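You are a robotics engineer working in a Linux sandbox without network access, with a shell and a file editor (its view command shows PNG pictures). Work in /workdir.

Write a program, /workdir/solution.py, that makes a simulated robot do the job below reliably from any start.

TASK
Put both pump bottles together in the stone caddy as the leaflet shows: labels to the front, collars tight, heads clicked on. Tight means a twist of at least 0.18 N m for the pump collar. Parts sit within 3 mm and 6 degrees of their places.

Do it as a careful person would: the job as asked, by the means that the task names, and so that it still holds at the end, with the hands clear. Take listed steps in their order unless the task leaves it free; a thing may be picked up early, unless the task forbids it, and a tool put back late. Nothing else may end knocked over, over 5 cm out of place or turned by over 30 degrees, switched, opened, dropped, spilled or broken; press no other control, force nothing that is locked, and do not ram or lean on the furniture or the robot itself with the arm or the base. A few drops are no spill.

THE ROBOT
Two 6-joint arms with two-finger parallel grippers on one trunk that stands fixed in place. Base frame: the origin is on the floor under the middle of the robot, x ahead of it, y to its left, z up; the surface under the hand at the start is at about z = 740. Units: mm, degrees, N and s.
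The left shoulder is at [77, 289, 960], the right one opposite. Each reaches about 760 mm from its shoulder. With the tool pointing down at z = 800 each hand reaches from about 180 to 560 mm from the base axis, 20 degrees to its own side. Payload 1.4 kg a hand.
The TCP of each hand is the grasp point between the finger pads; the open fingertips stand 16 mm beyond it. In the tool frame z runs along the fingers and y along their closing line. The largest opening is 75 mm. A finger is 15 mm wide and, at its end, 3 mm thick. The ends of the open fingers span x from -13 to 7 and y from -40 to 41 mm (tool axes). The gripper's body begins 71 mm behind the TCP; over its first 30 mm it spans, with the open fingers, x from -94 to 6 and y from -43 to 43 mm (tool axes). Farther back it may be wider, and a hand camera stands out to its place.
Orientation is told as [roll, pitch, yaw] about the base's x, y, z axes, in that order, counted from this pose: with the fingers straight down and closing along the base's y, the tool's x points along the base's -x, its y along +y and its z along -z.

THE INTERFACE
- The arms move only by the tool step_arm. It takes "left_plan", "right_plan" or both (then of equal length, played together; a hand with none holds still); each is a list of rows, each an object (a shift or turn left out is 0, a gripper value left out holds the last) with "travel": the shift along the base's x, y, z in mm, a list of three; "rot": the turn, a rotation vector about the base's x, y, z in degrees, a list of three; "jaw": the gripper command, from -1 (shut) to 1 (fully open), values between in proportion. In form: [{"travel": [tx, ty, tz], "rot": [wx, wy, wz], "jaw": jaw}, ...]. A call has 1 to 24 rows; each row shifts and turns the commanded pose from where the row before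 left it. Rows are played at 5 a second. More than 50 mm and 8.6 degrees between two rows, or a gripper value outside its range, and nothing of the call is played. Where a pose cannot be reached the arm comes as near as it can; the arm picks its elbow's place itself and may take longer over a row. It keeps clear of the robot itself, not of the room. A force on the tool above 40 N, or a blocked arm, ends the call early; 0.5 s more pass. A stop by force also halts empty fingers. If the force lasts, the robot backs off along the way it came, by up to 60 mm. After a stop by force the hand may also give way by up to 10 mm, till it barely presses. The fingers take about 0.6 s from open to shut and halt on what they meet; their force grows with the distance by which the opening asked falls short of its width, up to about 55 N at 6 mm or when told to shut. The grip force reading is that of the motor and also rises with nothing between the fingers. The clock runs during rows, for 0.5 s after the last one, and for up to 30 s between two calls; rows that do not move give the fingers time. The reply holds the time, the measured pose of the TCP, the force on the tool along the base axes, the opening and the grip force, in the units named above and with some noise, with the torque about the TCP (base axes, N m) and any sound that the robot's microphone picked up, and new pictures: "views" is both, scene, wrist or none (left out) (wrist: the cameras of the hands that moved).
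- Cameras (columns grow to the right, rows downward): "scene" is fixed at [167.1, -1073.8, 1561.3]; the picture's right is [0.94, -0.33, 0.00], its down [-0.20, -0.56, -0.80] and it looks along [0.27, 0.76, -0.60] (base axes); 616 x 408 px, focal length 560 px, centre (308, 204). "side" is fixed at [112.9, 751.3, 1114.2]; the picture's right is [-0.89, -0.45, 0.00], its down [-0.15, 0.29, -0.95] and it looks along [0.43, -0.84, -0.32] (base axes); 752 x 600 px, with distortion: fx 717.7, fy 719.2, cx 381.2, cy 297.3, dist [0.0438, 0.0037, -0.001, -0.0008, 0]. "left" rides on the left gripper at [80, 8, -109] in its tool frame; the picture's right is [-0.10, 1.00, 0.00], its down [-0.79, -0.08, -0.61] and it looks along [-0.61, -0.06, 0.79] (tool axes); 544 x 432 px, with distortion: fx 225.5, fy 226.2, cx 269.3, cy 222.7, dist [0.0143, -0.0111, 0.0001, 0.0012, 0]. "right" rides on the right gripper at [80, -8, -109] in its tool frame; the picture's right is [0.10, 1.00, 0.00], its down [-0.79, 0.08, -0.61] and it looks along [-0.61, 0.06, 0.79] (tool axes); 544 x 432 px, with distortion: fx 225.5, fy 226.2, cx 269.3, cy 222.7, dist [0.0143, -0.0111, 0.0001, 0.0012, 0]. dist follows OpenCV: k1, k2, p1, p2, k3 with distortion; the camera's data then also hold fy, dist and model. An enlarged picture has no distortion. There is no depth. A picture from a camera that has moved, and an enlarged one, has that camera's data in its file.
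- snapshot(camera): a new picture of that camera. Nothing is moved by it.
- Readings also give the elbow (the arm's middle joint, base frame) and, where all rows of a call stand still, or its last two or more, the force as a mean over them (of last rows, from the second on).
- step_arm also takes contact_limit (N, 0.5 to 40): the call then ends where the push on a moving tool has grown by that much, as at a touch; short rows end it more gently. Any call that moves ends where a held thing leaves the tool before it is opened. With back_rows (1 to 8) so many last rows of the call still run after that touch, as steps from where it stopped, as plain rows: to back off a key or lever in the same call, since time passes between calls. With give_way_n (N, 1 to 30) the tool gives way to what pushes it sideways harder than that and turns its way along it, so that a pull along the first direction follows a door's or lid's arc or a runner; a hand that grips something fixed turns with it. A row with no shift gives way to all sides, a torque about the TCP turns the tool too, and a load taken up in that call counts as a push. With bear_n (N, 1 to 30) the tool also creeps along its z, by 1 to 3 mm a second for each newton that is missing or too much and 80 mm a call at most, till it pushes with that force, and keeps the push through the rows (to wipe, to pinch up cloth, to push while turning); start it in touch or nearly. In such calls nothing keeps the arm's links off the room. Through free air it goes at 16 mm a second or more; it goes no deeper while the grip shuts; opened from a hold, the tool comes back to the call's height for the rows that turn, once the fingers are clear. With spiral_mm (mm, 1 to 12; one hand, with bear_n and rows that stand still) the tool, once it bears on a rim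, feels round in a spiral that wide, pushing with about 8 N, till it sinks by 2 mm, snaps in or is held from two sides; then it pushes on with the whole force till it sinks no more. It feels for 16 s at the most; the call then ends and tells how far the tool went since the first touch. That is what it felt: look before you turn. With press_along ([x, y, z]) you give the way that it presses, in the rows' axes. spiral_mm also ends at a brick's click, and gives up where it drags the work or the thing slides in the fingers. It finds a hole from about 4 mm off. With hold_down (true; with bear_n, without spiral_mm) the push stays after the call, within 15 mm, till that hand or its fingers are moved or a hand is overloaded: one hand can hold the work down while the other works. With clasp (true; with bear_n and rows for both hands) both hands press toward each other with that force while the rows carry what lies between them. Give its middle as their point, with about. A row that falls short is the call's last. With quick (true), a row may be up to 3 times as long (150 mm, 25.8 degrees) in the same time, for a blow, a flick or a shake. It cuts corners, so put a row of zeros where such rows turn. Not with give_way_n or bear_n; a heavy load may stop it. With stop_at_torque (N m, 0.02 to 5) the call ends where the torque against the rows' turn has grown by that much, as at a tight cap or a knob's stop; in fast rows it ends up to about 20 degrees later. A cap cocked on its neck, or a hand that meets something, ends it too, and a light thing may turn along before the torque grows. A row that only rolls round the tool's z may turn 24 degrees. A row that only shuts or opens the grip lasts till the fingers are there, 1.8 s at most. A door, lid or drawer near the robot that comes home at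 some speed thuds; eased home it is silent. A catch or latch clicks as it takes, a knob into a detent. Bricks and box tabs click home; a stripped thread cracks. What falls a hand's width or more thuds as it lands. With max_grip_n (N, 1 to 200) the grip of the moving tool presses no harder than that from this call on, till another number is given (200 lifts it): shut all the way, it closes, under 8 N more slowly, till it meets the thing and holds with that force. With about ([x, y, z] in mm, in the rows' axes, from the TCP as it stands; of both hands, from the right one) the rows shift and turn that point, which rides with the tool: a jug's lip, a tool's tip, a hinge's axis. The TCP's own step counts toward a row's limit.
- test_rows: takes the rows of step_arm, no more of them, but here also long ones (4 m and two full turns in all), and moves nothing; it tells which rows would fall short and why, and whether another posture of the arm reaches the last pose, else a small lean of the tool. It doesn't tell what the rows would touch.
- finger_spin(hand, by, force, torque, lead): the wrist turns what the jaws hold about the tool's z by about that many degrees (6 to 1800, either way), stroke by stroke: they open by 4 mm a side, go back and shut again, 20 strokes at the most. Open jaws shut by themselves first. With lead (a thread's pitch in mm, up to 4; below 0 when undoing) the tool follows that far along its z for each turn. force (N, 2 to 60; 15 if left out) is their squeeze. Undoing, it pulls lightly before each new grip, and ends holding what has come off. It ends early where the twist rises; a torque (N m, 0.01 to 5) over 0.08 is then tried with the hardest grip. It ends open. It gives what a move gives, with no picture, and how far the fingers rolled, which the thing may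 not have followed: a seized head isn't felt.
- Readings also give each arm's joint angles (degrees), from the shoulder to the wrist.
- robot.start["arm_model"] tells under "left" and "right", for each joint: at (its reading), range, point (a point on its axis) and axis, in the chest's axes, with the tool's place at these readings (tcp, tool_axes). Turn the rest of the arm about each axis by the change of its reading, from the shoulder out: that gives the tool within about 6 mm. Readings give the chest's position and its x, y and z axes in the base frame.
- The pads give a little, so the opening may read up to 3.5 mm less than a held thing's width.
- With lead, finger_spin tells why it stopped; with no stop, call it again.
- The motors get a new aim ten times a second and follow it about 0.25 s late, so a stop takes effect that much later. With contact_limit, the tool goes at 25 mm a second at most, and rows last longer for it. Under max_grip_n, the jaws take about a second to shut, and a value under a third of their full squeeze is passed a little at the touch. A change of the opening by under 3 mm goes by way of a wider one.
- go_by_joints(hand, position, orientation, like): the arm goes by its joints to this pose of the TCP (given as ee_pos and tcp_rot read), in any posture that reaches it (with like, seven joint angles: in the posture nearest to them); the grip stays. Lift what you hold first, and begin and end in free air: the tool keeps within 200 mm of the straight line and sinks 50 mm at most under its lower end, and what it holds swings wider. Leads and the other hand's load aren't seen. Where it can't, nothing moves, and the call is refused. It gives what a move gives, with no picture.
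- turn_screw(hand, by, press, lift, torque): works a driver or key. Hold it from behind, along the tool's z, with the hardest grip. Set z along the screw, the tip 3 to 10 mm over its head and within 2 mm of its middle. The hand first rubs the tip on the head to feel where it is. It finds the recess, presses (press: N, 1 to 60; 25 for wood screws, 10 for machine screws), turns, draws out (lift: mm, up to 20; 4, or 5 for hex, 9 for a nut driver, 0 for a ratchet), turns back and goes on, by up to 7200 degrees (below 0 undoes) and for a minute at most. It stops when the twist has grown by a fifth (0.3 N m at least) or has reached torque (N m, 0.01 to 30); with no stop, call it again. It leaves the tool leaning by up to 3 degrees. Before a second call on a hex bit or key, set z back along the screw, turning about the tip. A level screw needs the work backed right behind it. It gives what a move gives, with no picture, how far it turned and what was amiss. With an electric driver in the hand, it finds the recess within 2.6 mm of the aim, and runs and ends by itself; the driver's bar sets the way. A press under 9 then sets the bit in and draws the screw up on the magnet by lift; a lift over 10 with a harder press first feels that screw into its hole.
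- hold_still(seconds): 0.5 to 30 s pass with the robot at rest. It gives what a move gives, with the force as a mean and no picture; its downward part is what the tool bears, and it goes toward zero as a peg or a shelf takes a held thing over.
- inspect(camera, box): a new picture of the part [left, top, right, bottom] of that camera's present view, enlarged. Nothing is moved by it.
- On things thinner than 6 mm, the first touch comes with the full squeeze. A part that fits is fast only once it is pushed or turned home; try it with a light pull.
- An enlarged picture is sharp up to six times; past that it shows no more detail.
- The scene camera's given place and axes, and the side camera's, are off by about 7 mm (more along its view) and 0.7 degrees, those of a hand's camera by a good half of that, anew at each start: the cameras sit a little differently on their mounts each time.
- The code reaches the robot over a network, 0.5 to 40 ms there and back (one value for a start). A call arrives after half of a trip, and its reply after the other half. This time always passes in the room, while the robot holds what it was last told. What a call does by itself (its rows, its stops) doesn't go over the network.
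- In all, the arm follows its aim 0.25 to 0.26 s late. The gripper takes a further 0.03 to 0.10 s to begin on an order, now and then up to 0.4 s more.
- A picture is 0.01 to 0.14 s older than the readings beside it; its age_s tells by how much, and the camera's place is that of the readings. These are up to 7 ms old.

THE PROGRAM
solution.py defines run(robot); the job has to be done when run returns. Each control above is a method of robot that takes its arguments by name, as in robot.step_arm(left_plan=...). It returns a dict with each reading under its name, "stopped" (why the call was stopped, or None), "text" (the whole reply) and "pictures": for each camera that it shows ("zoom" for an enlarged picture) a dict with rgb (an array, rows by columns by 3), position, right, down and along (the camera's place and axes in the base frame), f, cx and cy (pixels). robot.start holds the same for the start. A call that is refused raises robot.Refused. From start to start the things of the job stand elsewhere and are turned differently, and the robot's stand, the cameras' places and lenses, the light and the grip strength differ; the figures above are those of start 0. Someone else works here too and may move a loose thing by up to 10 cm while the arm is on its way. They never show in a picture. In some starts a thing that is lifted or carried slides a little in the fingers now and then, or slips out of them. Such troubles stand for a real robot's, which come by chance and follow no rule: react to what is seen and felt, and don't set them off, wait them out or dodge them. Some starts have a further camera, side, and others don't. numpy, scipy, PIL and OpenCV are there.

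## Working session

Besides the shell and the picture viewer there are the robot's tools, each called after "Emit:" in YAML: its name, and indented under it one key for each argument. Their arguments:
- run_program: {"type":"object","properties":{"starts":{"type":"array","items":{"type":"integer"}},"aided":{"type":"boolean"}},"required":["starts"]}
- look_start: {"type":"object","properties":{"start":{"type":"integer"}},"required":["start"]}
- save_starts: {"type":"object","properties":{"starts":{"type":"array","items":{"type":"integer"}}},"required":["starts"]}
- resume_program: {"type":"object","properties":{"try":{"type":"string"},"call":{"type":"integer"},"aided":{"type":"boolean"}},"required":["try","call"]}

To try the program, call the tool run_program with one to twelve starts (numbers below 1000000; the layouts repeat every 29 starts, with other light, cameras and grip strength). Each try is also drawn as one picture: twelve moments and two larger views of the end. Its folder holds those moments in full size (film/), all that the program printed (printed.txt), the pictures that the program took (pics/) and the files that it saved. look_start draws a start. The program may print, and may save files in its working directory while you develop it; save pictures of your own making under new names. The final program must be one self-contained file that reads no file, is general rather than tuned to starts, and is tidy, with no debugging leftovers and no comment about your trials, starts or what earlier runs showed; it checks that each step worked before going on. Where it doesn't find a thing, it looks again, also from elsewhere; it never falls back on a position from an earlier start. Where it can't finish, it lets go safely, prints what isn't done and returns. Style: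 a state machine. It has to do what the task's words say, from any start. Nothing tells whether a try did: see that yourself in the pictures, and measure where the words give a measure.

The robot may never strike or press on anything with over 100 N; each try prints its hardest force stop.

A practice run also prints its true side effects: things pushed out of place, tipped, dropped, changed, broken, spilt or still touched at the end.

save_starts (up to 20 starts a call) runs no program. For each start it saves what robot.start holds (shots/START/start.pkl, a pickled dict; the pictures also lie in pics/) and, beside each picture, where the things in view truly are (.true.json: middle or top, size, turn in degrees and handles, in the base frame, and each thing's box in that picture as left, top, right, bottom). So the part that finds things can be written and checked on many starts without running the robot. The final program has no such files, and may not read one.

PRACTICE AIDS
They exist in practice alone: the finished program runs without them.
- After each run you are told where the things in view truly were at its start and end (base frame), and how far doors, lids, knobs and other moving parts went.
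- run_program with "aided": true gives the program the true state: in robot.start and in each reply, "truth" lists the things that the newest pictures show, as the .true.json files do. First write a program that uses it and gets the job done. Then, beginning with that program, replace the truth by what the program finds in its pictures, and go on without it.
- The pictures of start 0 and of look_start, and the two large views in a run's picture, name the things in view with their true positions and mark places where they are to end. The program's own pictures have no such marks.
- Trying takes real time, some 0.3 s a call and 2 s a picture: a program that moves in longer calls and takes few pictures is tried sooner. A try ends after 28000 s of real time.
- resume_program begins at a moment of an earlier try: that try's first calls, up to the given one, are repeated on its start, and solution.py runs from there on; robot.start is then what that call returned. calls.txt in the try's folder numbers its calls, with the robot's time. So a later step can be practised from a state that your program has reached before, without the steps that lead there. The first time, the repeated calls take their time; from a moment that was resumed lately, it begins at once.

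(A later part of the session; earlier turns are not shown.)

Emit:
run_program:
  starts: [4011,4012,4013,4014,4015,4016,4017,4018,4019,4020,4021,4022]

```text
start 4011: the program ran to its end; ended at 732 s after 602 calls; force stops 0; side effects: none; picture: runs/050_start4011/film.png
truly, at the start (base frame, mm): stone caddy middle [514.0, -137.0, 756.0], turned -94.0 degrees; hand wash bottle middle [650.0, 68.0, 794.0], turned -49.0 degrees; pump barrel middle [505.0, -426.0, 752.0], turned -121.0 degrees; pump spring middle [363.0, -125.0, 753.0], turned 5.0 degrees; pump piston middle [628.0, -188.0, 764.0], turned -141.0 degrees; dish soap bottle middle [555.0, 156.0, 794.0], turned -70.0 degrees; pump barrel middle [369.0, -391.0, 751.0], turned 18.0 degrees; pump spring middle [599.0, -109.0, 753.0], turned -177.0 degrees; pump piston middle [412.0, -158.0, 764.0], turned -42.0 degrees; pump collar middle [401.0, 7.0, 755.0], turned -54.0 degrees; pump head middle [474.0, 189.0, 752.0], turned -157.0 degrees; pump collar middle [440.0, 105.0, 755.0], turned -50.0 degrees; pump head middle [579.0, 287.0, 752.0], turned -84.0 degrees; pump stand middle [622.0, -365.0, 778.0], turned -90.0 degrees
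truly, at the end (base frame, mm): stone caddy middle [514.0, -137.0, 756.0], turned -94.0 degrees; hand wash bottle middle [517.0, -85.0, 802.0], turned -95.0 degrees; pump piston middle [511.0, -189.0, 880.0], turned 137.0 degrees; dish soap bottle middle [511.0, -189.0, 802.0], turned -95.0 degrees; pump piston middle [517.0, -85.0, 880.0], turned -120.0 degrees; pump collar middle [517.0, -85.0, 858.0], turned -51.0 degrees; pump head middle [500.0, -188.0, 906.0], turned -94.0 degrees; pump collar middle [511.0, -189.0, 858.0], turned -136.0 degrees; pump head middle [507.0, -85.0, 906.0], turned -94.0 degrees
Setback in insert: the left arm does not reach.
Both pump bottles are put together.

start 4012: the program ran to its end; ended at 879 s after 724 calls; force stops 0; side effects: none; picture: runs/050_start4012/film.png
truly, at the start (base frame, mm): stone caddy middle [575.0, 15.0, 756.0], turned -134.0 degrees; hand wash bottle middle [565.0, 234.0, 794.0], turned -48.0 degrees; pump barrel middle [455.0, -316.0, 752.0], turned 52.0 degrees; pump spring middle [704.0, -122.0, 753.0], turned -64.0 degrees; pump piston middle [401.0, -193.0, 764.0], turned -54.0 degrees; dish soap bottle middle [676.0, 285.0, 794.0], turned 69.0 degrees; pump barrel middle [472.0, -191.0, 752.0], turned 24.0 degrees; pump spring middle [357.0, -348.0, 753.0], turned -28.0 degrees; pump piston middle [414.0, -90.0, 764.0], turned 71.0 degrees; pump collar middle [406.0, 48.0, 755.0], turned 27.0 degrees; pump head middle [453.0, 324.0, 752.0], turned -7.0 degrees; pump collar middle [424.0, 156.0, 755.0], turned -61.0 degrees; pump head middle [588.0, 327.0, 752.0], turned 133.0 degrees; pump stand middle [622.0, -215.0, 778.0], turned -90.0 degrees
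truly, at the end (base frame, mm): stone caddy middle [575.0, 15.0, 756.0], turned -134.0 degrees; hand wash bottle middle [611.0, 52.0, 802.0], turned -134.0 degrees; pump barrel middle [539.0, -24.0, 815.0], turned 60.0 degrees; pump spring middle [611.0, 52.0, 843.0], turned -140.0 degrees; pump piston middle [612.0, 52.0, 880.0], turned -21.0 degrees; dish soap bottle middle [539.0, -24.0, 802.0], turned -135.0 degrees; pump barrel middle [611.0, 52.0, 815.0], turned 102.0 degrees; pump spring middle [537.0, -23.0, 843.0], turned 61.0 degrees; pump piston middle [539.0, -23.0, 880.0], turned -8.0 degrees; pump collar middle [611.0, 52.0, 858.0], turned 101.0 degrees; pump head middle [604.0, 60.0, 906.0], turned -135.0 degrees; pump collar middle [539.0, -24.0, 858.0], turned -113.0 degrees; pump head middle [531.0, -16.0, 906.0], turned -134.0 degrees
Both pump bottles are put together.

start 4013: the program ran to its end; ended at 736 s after 584 calls; force stops 0; side effects: none; picture: runs/050_start4013/film.png
truly, at the start (base frame, mm): stone caddy middle [435.0, -167.0, 756.0], turned -74.0 degrees; hand wash bottle middle [414.0, 52.0, 794.0], turned -88.0 degrees; pump barrel middle [447.0, -15.0, 752.0], turned -76.0 degrees; pump spring middle [274.0, -335.0, 753.0], turned -95.0 degrees; pump piston middle [283.0, -285.0, 764.0], turned 162.0 degrees; dish soap bottle middle [472.0, 161.0, 794.0], turned -94.0 degrees; pump barrel middle [361.0, -412.0, 752.0], turned 124.0 degrees; pump spring middle [338.0, -482.0, 753.0], turned 106.0 degrees; pump piston middle [287.0, -444.0, 764.0], turned -166.0 degrees; pump collar middle [283.0, -95.0, 755.0], turned -77.0 degrees; pump head middle [459.0, 222.0, 752.0], turned -96.0 degrees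; pump collar middle [339.0, 30.0, 755.0], turned 93.0 degrees; pump head middle [328.0, 150.0, 752.0], turned 172.0 degrees; pump stand middle [522.0, -365.0, 778.0], turned -90.0 degrees
truly, at the end (base frame, mm): stone caddy middle [435.0, -167.0, 756.0], turned -74.0 degrees; hand wash bottle middle [420.0, -117.0, 802.0], turned -75.0 degrees; pump piston middle [450.0, -216.0, 880.0], turned 115.0 degrees; dish soap bottle middle [450.0, -216.0, 802.0], turned -75.0 degrees; pump piston middle [420.0, -117.0, 880.0], turned 141.0 degrees; pump collar middle [450.0, -216.0, 858.0], turned -165.0 degrees; pump head middle [440.0, -219.0, 906.0], turned -73.0 degrees; pump collar middle [420.0, -117.0, 858.0], turned 7.0 degrees; pump head middle [410.0, -120.0, 905.0], turned -73.0 degrees; pump stand middle [522.0, -365.0, 778.0], turned -90.0 degrees
Setback in approach: the head is not where it was.
Both pump bottles are put together.

start 4014: the program ran to its end; ended at 714 s after 595 calls; force stops 0; side effects: none; picture: runs/050_start4014/film.png
truly, at the start (base frame, mm): stone caddy middle [488.0, -163.0, 756.0], turned -89.0 degrees; hand wash bottle middle [627.0, -37.0, 794.0], turned -96.0 degrees; pump barrel middle [377.0, -396.0, 752.0], turned -176.0 degrees; pump spring middle [325.0, -591.0, 753.0], turned 92.0 degrees; pump piston middle [363.0, -237.0, 764.0], turned -159.0 degrees; dish soap bottle middle [649.0, 114.0, 794.0], turned -93.0 degrees; pump barrel middle [643.0, -251.0, 752.0], turned -85.0 degrees; pump spring middle [483.0, -303.0, 753.0], turned 56.0 degrees; pump piston middle [649.0, -308.0, 764.0], turned 20.0 degrees; pump collar middle [336.0, -65.0, 755.0], turned 40.0 degrees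; pump head middle [451.0, 28.0, 752.0], turned -124.0 degrees; pump collar middle [336.0, 46.0, 755.0], turned -55.0 degrees; pump head middle [427.0, 198.0, 752.0], turned -117.0 degrees; pump stand middle [572.0, -415.0, 778.0], turned -90.0 degrees
truly, at the end (base frame, mm): stone caddy middle [488.0, -163.0, 756.0], turned -89.0 degrees; hand wash bottle middle [488.0, -111.0, 802.0], turned -89.0 degrees; pump barrel middle [490.0, -215.0, 815.0], turned 35.0 degrees; pump spring middle [489.0, -215.0, 843.0], turned -154.0 degrees; pump piston middle [490.0, -215.0, 880.0], turned -129.0 degrees; dish soap bottle middle [490.0, -215.0, 802.0], turned -90.0 degrees; pump barrel middle [487.0, -111.0, 815.0], turned 46.0 degrees; pump spring middle [486.0, -112.0, 843.0], turned 62.0 degrees; pump piston middle [488.0, -111.0, 880.0], turned -9.0 degrees; pump collar middle [488.0, -111.0, 858.0], turned -15.0 degrees; pump head middle [479.0, -215.0, 907.0], turned -89.0 degrees; pump collar middle [490.0, -215.0, 858.0], turned -45.0 degrees; pump head middle [477.0, -112.0, 905.0], turned -88.0 degrees; pump stand middle [572.0, -415.0, 778.0], turned -90.0 degrees
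Setback in insert: the green does not go in.
Both pump bottles are put together.

start 4015: the program ran to its end; ended at 694 s after 569 calls; force stops 0; side effects: none; picture: runs/050_start4015/film.png
truly, at the start (base frame, mm): stone caddy middle [388.0, 32.0, 756.0], turned 155.0 degrees; hand wash bottle middle [433.0, 211.0, 794.0], turned -94.0 degrees; pump barrel middle [526.0, 226.0, 752.0], turned 47.0 degrees; pump spring middle [443.0, -144.0, 753.0], turned -78.0 degrees; pump piston middle [424.0, -313.0, 764.0], turned -139.0 degrees; dish soap bottle middle [585.0, 320.0, 794.0], turned -135.0 degrees; pump barrel middle [380.0, -218.0, 752.0], turned -94.0 degrees; pump spring middle [459.0, -96.0, 753.0], turned -84.0 degrees; pump piston middle [316.0, -98.0, 764.0], turned -3.0 degrees; pump collar middle [344.0, 164.0, 755.0], turned -76.0 degrees; pump head middle [431.0, 295.0, 752.0], turned 32.0 degrees; pump collar middle [327.0, 270.0, 755.0], turned -62.0 degrees; pump head middle [383.0, 376.0, 752.0], turned -115.0 degrees; pump stand middle [522.0, -215.0, 778.0], turned -90.0 degrees
truly, at the end (base frame, mm): stone caddy middle [388.0, 32.0, 756.0], turned 155.0 degrees; hand wash bottle middle [436.0, 10.0, 802.0], turned 154.0 degrees; pump barrel middle [436.0, 10.0, 815.0], turned -30.0 degrees; pump spring middle [342.0, 53.0, 843.0], turned -19.0 degrees; pump piston middle [342.0, 53.0, 880.0], turned -58.0 degrees; dish soap bottle middle [341.0, 53.0, 802.0], turned 154.0 degrees; pump barrel middle [341.0, 53.0, 815.0], turned 73.0 degrees; pump spring middle [437.0, 10.0, 843.0], turned -89.0 degrees; pump piston middle [435.0, 9.0, 880.0], turned 111.0 degrees; pump collar middle [436.0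, 10.0, 858.0], turned -144.0 degrees; pump head middle [346.0, 63.0, 906.0], turned 155.0 degrees; pump collar middle [341.0, 53.0, 858.0], turned -170.0 degrees; pump head middle [440.0, 19.0, 906.0], turned 155.0 degrees; pump stand middle [522.0, -215.0, 778.0], turned -90.0 degrees
Both pump bottles are put together.

start 4016: the program ran to its end; ended at 786 s after 610 calls; force stops 0; side effects: none; picture: runs/050_start4016/film.png
truly, at the start (base frame, mm): stone caddy middle [534.0, -132.0, 756.0], turned 121.0 degrees; hand wash bottle middle [451.0, 47.0, 794.0], turned -61.0 degrees; pump barrel middle [473.0, -348.0, 751.0], turned -165.0 degrees; pump spring middle [478.0, -495.0, 753.0], turned 44.0 degrees; pump piston middle [314.0, -168.0, 764.0], turned 25.0 degrees; dish soap bottle middle [616.0, 58.0, 794.0], turned -145.0 degrees; pump barrel middle [384.0, -461.0, 751.0], turned -91.0 degrees; pump spring middle [390.0, -358.0, 753.0], turned 35.0 degrees; pump piston middle [430.0, -558.0, 764.0], turned 106.0 degrees; pump collar middle [361.0, -79.0, 755.0], turned -119.0 degrees; pump head middle [467.0, 167.0, 752.0], turned -33.0 degrees; pump collar middle [350.0, 137.0, 755.0], turned -86.0 degrees; pump head middle [361.0, 242.0, 752.0], turned -69.0 degrees; pump stand middle [572.0, -365.0, 778.0], turned -90.0 degrees
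truly, at the end (base frame, mm): stone caddy middle [534.0, -132.0, 756.0], turned 121.0 degrees; hand wash bottle middle [560.0, -177.0, 802.0], turned 119.0 degrees; pump barrel middle [561.0, -177.0, 815.0], turned 125.0 degrees; pump spring middle [507.0, -86.0, 843.0], turned 75.0 degrees; pump piston middle [508.0, -87.0, 880.0], turned -5.0 degrees; dish soap bottle middle [507.0, -87.0, 802.0], turned 120.0 degrees; pump barrel middle [507.0, -87.0, 815.0], turned 33.0 degrees; pump spring middle [560.0, -176.0, 843.0], turned 33.0 degrees; pump piston middle [561.0, -176.0, 880.0], turned 165.0 degrees; pump collar middle [507.0, -87.0, 858.0], turned -122.0 degrees; pump head middle [517.0, -82.0, 906.0], turned 120.0 degrees; pump collar middle [560.0, -177.0, 858.0], turned -151.0 degrees; pump head middle [570.0, -171.0, 907.0], turned 120.0 degrees; pump stand middle [572.0, -365.0, 778.0], turned -90.0 degrees
Both pump bottles are put together.

start 4017: the program ran to its end; ended at 776 s after 632 calls; force stops 0; side effects: none; picture: runs/050_start4017/film.png
truly, at the start (base frame, mm): stone caddy middle [574.0, -157.0, 756.0], turned -80.0 degrees; hand wash bottle middle [789.0, -66.0, 794.0], turned -81.0 degrees; pump barrel middle [770.0, -445.0, 752.0], turned 43.0 degrees; pump spring middle [411.0, -112.0, 753.0], turned -101.0 degrees; pump piston middle [764.0, -292.0, 764.0], turned 1.0 degrees; dish soap bottle middle [590.0, 62.0, 794.0], turned -86.0 degrees; pump barrel middle [481.0, -380.0, 752.0], turned 129.0 degrees; pump spring middle [461.0, -301.0, 753.0], turned -154.0 degrees; pump piston middle [450.0, -534.0, 764.0], turned -153.0 degrees; pump collar middle [455.0, -35.0, 755.0], turned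 -15.0 degrees; pump head middle [498.0, 114.0, 752.0], turned -106.0 degrees; pump collar middle [498.0, 38.0, 755.0], turned -66.0 degrees; pump head middle [506.0, 203.0, 752.0], turned -105.0 degrees; pump stand middle [672.0, -415.0, 778.0], turned -90.0 degrees
truly, at the end (base frame, mm): stone caddy middle [574.0, -157.0, 756.0], turned -80.0 degrees; hand wash bottle middle [565.0, -106.0, 802.0], turned -81.0 degrees; pump barrel middle [583.0, -208.0, 815.0], turned 31.0 degrees; pump spring middle [564.0, -105.0, 843.0], turned -50.0 degrees; pump piston middle [565.0, -106.0, 880.0], turned -45.0 degrees; dish soap bottle middle [583.0, -208.0, 802.0], turned -81.0 degrees; pump barrel middle [565.0, -106.0, 815.0], turned 63.0 degrees; pump spring middle [582.0, -209.0, 843.0], turned -56.0 degrees; pump piston middle [583.0, -208.0, 880.0], turned -113.0 degrees; pump collar middle [565.0, -106.0, 858.0], turned 16.0 degrees; pump head middle [573.0, -210.0, 906.0], turned -79.0 degrees; pump collar middle [583.0, -208.0, 858.0], turned -69.0 degrees; pump head middle [554.0, -108.0, 906.0], turned -80.0 degrees
Both pump bottles are put together.

start 4018: the program ran to its end; ended at 719 s after 594 calls; force stops 0; side effects: none; picture: runs/050_start4018/film.png
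truly, at the start (base frame, mm): stone caddy middle [475.0, -58.0, 756.0], turned 171.0 degrees; hand wash bottle middle [533.0, 92.0, 794.0], turned -119.0 degrees; pump barrel middle [664.0, -385.0, 752.0], turned 168.0 degrees; pump spring middle [585.0, -190.0, 753.0], turned 56.0 degrees; pump piston middle [326.0, -370.0, 764.0], turned -49.0 degrees; dish soap bottle middle [511.0, 190.0, 794.0], turned -94.0 degrees; pump barrel middle [533.0, -470.0, 752.0], turned 104.0 degrees; pump spring middle [308.0, -170.0, 753.0], turned 170.0 degrees; pump piston middle [457.0, -416.0, 764.0], turned -117.0 degrees; pump collar middle [413.0, 59.0, 755.0], turned 20.0 degrees; pump head middle [527.0, 261.0, 752.0], turned -94.0 degrees; pump collar middle [324.0, 159.0, 755.0], turned -106.0 degrees; pump head middle [488.0, 350.0, 752.0], turned -60.0 degrees; pump stand middle [572.0, -315.0, 778.0], turned -90.0 degrees
truly, at the end (base frame, mm): stone caddy middle [475.0, -58.0, 756.0], turned 171.0 degrees; hand wash bottle middle [526.0, -66.0, 802.0], turned 170.0 degrees; pump barrel middle [527.0, -67.0, 815.0], turned 159.0 degrees; pump spring middle [425.0, -50.0, 843.0], turned 129.0 degrees; pump piston middle [424.0, -51.0, 880.0], turned 76.0 degrees; dish soap bottle middle [423.0, -50.0, 802.0], turned 170.0 degrees; pump barrel middle [423.0, -50.0, 815.0], turned 160.0 degrees; pump spring middle [528.0, -66.0, 843.0], turned 100.0 degrees; pump piston middle [527.0, -67.0, 880.0], turned -23.0 degrees; pump collar middle [423.0, -50.0, 858.0], turned -2.0 degrees; pump head middle [528.0, -56.0, 906.0], turned 171.0 degrees; pump collar middle [526.0, -66.0, 858.0], turned -139.0 degrees; pump head middle [425.0, -40.0, 906.0], turned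 170.0 degrees; pump stand middle [572.0, -315.0, 778.0], turned -90.0 degrees
Both pump bottles are put together.

start 4019: the program ran to its end; ended at 694 s after 567 calls; force stops 0; side effects: none; picture: runs/050_start4019/film.png
truly, at the start (base frame, mm): stone caddy middle [470.0, 30.0, 756.0], turned -159.0 degrees; hand wash bottle middle [522.0, 192.0, 794.0], turned 163.0 degrees; pump barrel middle [640.0, 56.0, 752.0], turned -29.0 degrees; pump spring middle [522.0, -109.0, 753.0], turned -113.0 degrees; pump piston middle [441.0, -286.0, 764.0], turned 115.0 degrees; dish soap bottle middle [580.0, 309.0, 794.0], turned -129.0 degrees; pump barrel middle [421.0, -201.0, 752.0], turned 165.0 degrees; pump spring middle [461.0, -109.0, 753.0], turned 169.0 degrees; pump piston middle [629.0, -360.0, 764.0], turned -99.0 degrees; pump collar middle [358.0, 177.0, 755.0], turned -113.0 degrees; pump head middle [459.0, 301.0, 752.0], turned -102.0 degrees; pump collar middle [388.0, 271.0, 755.0], turned -107.0 degrees; pump head middle [468.0, 384.0, 752.0], turned -65.0 degrees; pump stand middle [572.0, -215.0, 778.0], turned -90.0 degrees
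truly, at the end (base frame, mm): stone caddy middle [470.0, 30.0, 756.0], turned -159.0 degrees; hand wash bottle middle [519.0, 48.0, 802.0], turned -160.0 degrees; pump barrel middle [422.0, 11.0, 815.0], turned 80.0 degrees; pump spring middle [421.0, 11.0, 843.0], turned -116.0 degrees; pump piston middle [519.0, 48.0, 880.0], turned 119.0 degrees; dish soap bottle middle [422.0, 11.0, 802.0], turned -160.0 degrees; pump barrel middle [518.0, 49.0, 815.0], turned 67.0 degrees; pump spring middle [518.0, 50.0, 843.0], turned 151.0 degrees; pump piston middle [422.0, 10.0, 880.0], turned -91.0 degrees; pump collar middle [519.0, 48.0, 858.0], turned 165.0 degrees; pump head middle [515.0, 58.0, 906.0], turned -159.0 degrees; pump collar middle [422.0, 11.0, 858.0], turned 143.0 degrees; pump head middle [418.0, 20.0, 906.0], turned -159.0 degrees; pump stand middle [572.0, -215.0, 778.0], turned -90.0 degrees
Both pump bottles are put together.

start 4020: the program ran to its end; ended at 851 s after 691 calls; force stops 0; side effects: none; picture: runs/050_start4020/film.png
truly, at the start (base frame, mm): stone caddy middle [600.0, -12.0, 756.0], turned -94.0 degrees; hand wash bottle middle [760.0, 59.0, 794.0], turned -57.0 degrees; pump barrel middle [544.0, -216.0, 752.0], turned 69.0 degrees; pump spring middle [471.0, -97.0, 753.0], turned 173.0 degrees; pump piston middle [710.0, -97.0, 764.0], turned -151.0 degrees; dish soap bottle middle [663.0, 255.0, 794.0], turned -114.0 degrees; pump barrel middle [554.0, -405.0, 752.0], turned 179.0 degrees; pump spring middle [757.0, -319.0, 753.0], turned 158.0 degrees; pump piston middle [416.0, -138.0, 764.0], turned -106.0 degrees; pump collar middle [436.0, -25.0, 755.0], turned -12.0 degrees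; pump head middle [555.0, 262.0, 752.0], turned -110.0 degrees; pump collar middle [494.0, 179.0, 755.0], turned 24.0 degrees; pump head middle [445.0, 314.0, 752.0], turned -59.0 degrees
truly, at the end (base frame, mm): stone caddy middle [600.0, -12.0, 756.0], turned -94.0 degrees; hand wash bottle middle [603.0, 40.0, 802.0], turned -95.0 degrees; pump barrel middle [597.0, -64.0, 815.0], turned 105.0 degrees; pump piston middle [597.0, -64.0, 880.0], turned 163.0 degrees; dish soap bottle middle [596.0, -64.0, 802.0], turned -94.0 degrees; pump barrel middle [603.0, 40.0, 815.0], turned 84.0 degrees; pump piston middle [604.0, 40.0, 880.0], turned -32.0 degrees; pump collar middle [596.0, -64.0, 858.0], turned -74.0 degrees; pump head middle [586.0, -63.0, 906.0], turned -94.0 degrees; pump collar middle [603.0, 40.0, 858.0], turned 7.0 degrees; pump head middle [593.0, 40.0, 906.0], turned -94.0 degrees
Setback in carry: the right arm was stopped: stopped in row 8 (right hand): the held thing left the tool; the commanded pose is now the measured one.
Setback in approach: the collar is not where it was.
Both pump bottles are put together.

start 4021: the program ran to its end; ended at 781 s after 640 calls; force stops 0; side effects: none; picture: runs/050_start4021/film.png
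truly, at the start (base frame, mm): stone caddy middle [427.0, -218.0, 756.0], turned -101.0 degrees; hand wash bottle middle [537.0, -65.0, 794.0], turned 84.0 degrees; pump barrel middle [599.0, -220.0, 752.0], turned 110.0 degrees; pump spring middle [541.0, -508.0, 753.0], turned 127.0 degrees; pump piston middle [321.0, -433.0, 764.0], turned -21.0 degrees; dish soap bottle middle [460.0, 78.0, 794.0], turned 148.0 degrees; pump barrel middle [411.0, -490.0, 752.0], turned 161.0 degrees; pump spring middle [509.0, -436.0, 753.0], turned 50.0 degrees; pump piston middle [555.0, -582.0, 764.0], turned -175.0 degrees; pump collar middle [380.0, -41.0, 755.0], turned 60.0 degrees; pump head middle [440.0, 169.0, 752.0], turned -102.0 degrees; pump collar middle [353.0, 112.0, 755.0], turned 142.0 degrees; pump head middle [330.0, 254.0, 752.0], turned -89.0 degrees
truly, at the end (base frame, mm): stone caddy middle [427.0, -218.0, 756.0], turned -101.0 degrees; hand wash bottle middle [437.0, -167.0, 802.0], turned -101.0 degrees; pump barrel middle [418.0, -268.0, 815.0], turned 36.0 degrees; pump spring middle [436.0, -168.0, 843.0], turned 66.0 degrees; pump piston middle [437.0, -167.0, 880.0], turned -64.0 degrees; dish soap bottle middle [418.0, -269.0, 802.0], turned -102.0 degrees; pump barrel middle [437.0, -167.0, 815.0], turned 35.0 degrees; pump spring middle [418.0, -269.0, 843.0], turned 40.0 degrees; pump piston middle [418.0, -269.0, 880.0], turned 144.0 degrees; pump collar middle [437.0, -167.0, 858.0], turned 76.0 degrees; pump head middle [426.0, -165.0, 906.0], turned -100.0 degrees; pump collar middle [418.0, -269.0, 858.0], turned 9.0 degrees; pump head middle [408.0, -267.0, 907.0], turned -101.0 degrees; pump stand middle [572.0, -365.0, 778.0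], turned -90.0 degrees
Both pump bottles are put together.

start 4022: the program ran to its end; ended at 729 s after 597 calls; force stops 0; side effects: none; picture: runs/050_start4022/film.png
truly, at the start (base frame, mm): stone caddy middle [417.0, -187.0, 756.0], turned -1.0 degrees; hand wash bottle middle [676.0, 36.0, 794.0], turned -84.0 degrees; pump barrel middle [493.0, 34.0, 752.0], turned 35.0 degrees; pump spring middle [531.0, -104.0, 753.0], turned 158.0 degrees; pump piston middle [645.0, -285.0, 764.0], turned 91.0 degrees; dish soap bottle middle [595.0, 112.0, 794.0], turned -93.0 degrees; pump barrel middle [615.0, -163.0, 752.0], turned 62.0 degrees; pump spring middle [395.0, -6.0, 753.0], turned -121.0 degrees; pump piston middle [314.0, -272.0, 764.0], turned -79.0 degrees; pump collar middle [338.0, 31.0, 755.0], turned -72.0 degrees; pump head middle [506.0, 137.0, 752.0], turned -20.0 degrees; pump collar middle [338.0, 101.0, 755.0], turned -76.0 degrees; pump head middle [443.0, 278.0, 752.0], turned -124.0 degrees; pump stand middle [572.0, -365.0, 778.0], turned -90.0 degrees
truly, at the end (base frame, mm): stone caddy middle [417.0, -187.0, 756.0], turned -1.0 degrees; hand wash bottle middle [365.0, -186.0, 802.0], turned -2.0 degrees; pump barrel middle [469.0, -188.0, 815.0], turned 43.0 degrees; pump spring middle [366.0, -186.0, 843.0], turned 78.0 degrees; pump piston middle [365.0, -186.0, 880.0], turned 94.0 degrees; dish soap bottle middle [468.0, -188.0, 802.0], turned -2.0 degrees; pump barrel middle [365.0, -186.0, 815.0], turned 50.0 degrees; pump spring middle [470.0, -187.0, 843.0], turned -131.0 degrees; pump piston middle [469.0, -187.0, 880.0], turned -103.0 degrees; pump collar middle [468.0, -188.0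, 858.0], turned -26.0 degrees; pump head middle [469.0, -198.0, 906.0], turned -2.0 degrees; pump collar middle [365.0, -186.0, 858.0], turned -117.0 degrees; pump head middle [365.0, -196.0, 906.0], turned -2.0 degrees; pump stand middle [572.0, -365.0, 778.0], turned -90.0 degrees
Both pump bottles are put together.
```

View /workdir/runs/050_start4011/film.png

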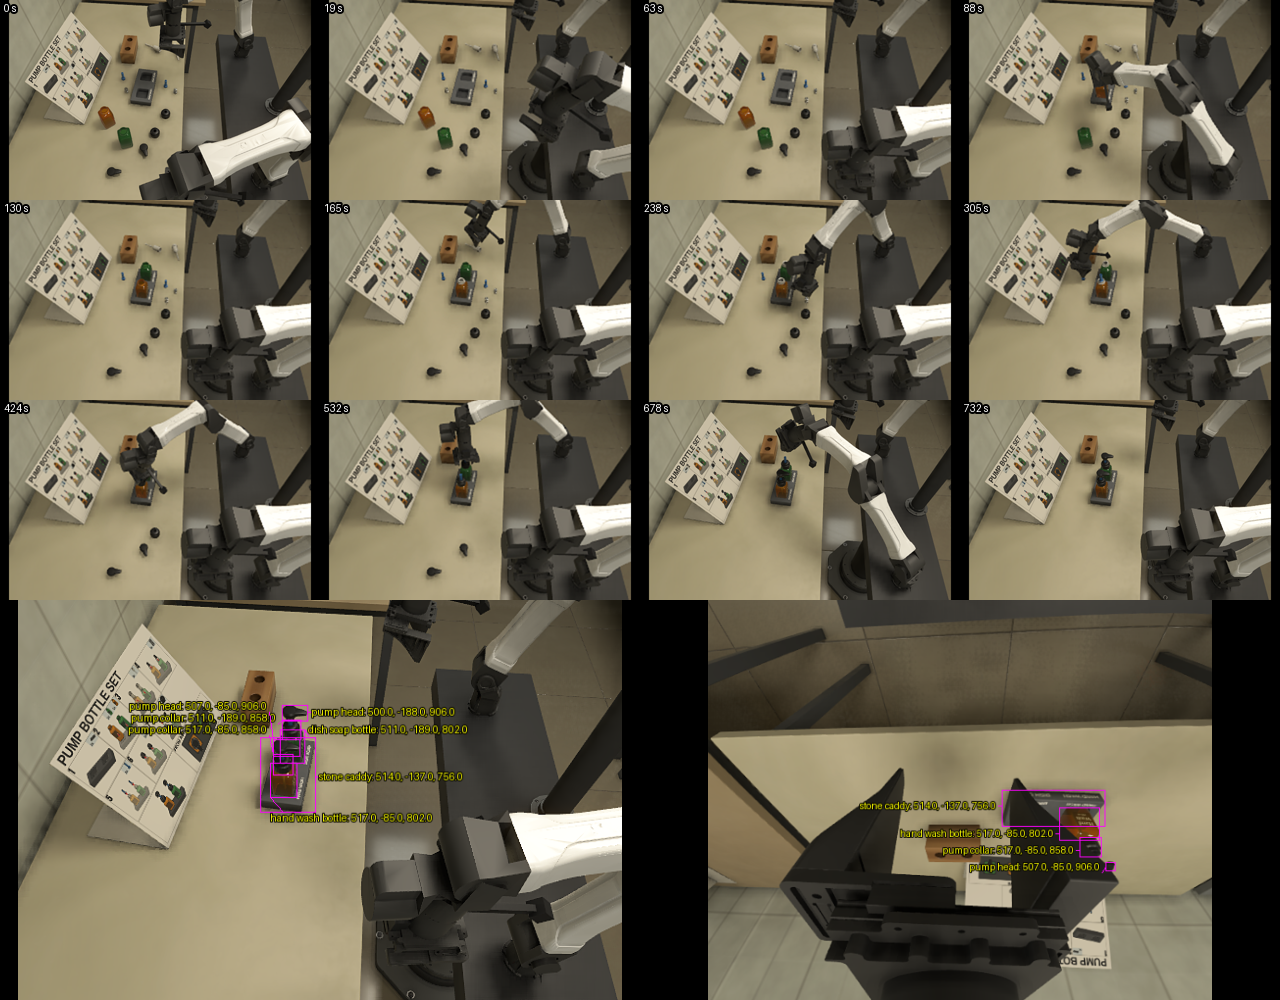

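View /workdir/runs/050_start4020/film.png

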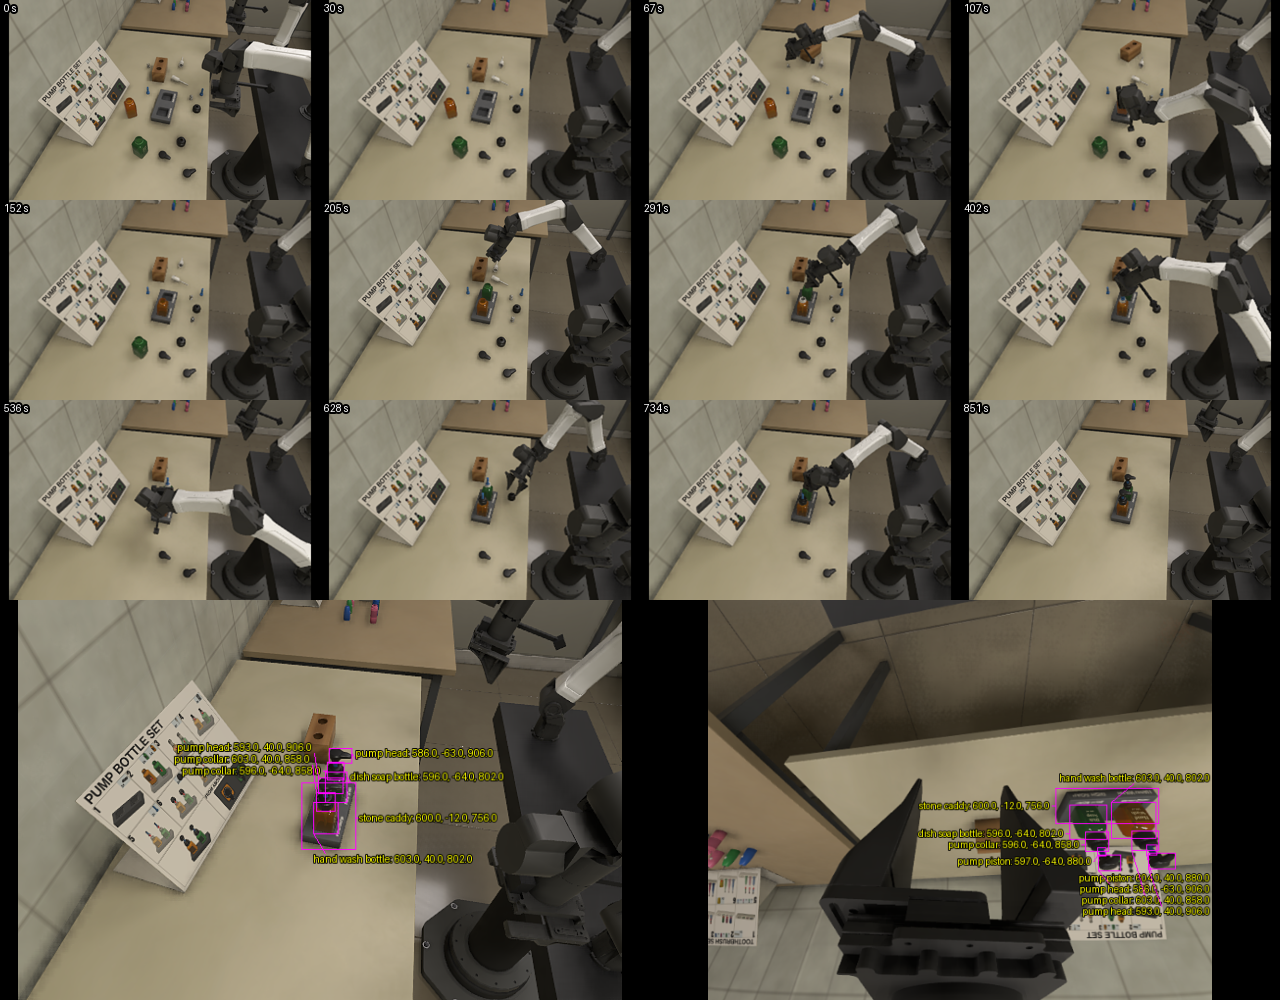

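```bash
cd /workdir; ls runs/050_start4014; sed -n 1,3p runs/050_start4014/calls.txt | cut -c1-300
```

```text
calls.txt
film
film.png
pics
printed.txt
solution.py
1 2.4 s step_arm
2 3.6 s step_arm
3 3.6 s snapshot
```

```bash
cd /workdir && dev/B
```

```text
2857 lines
```

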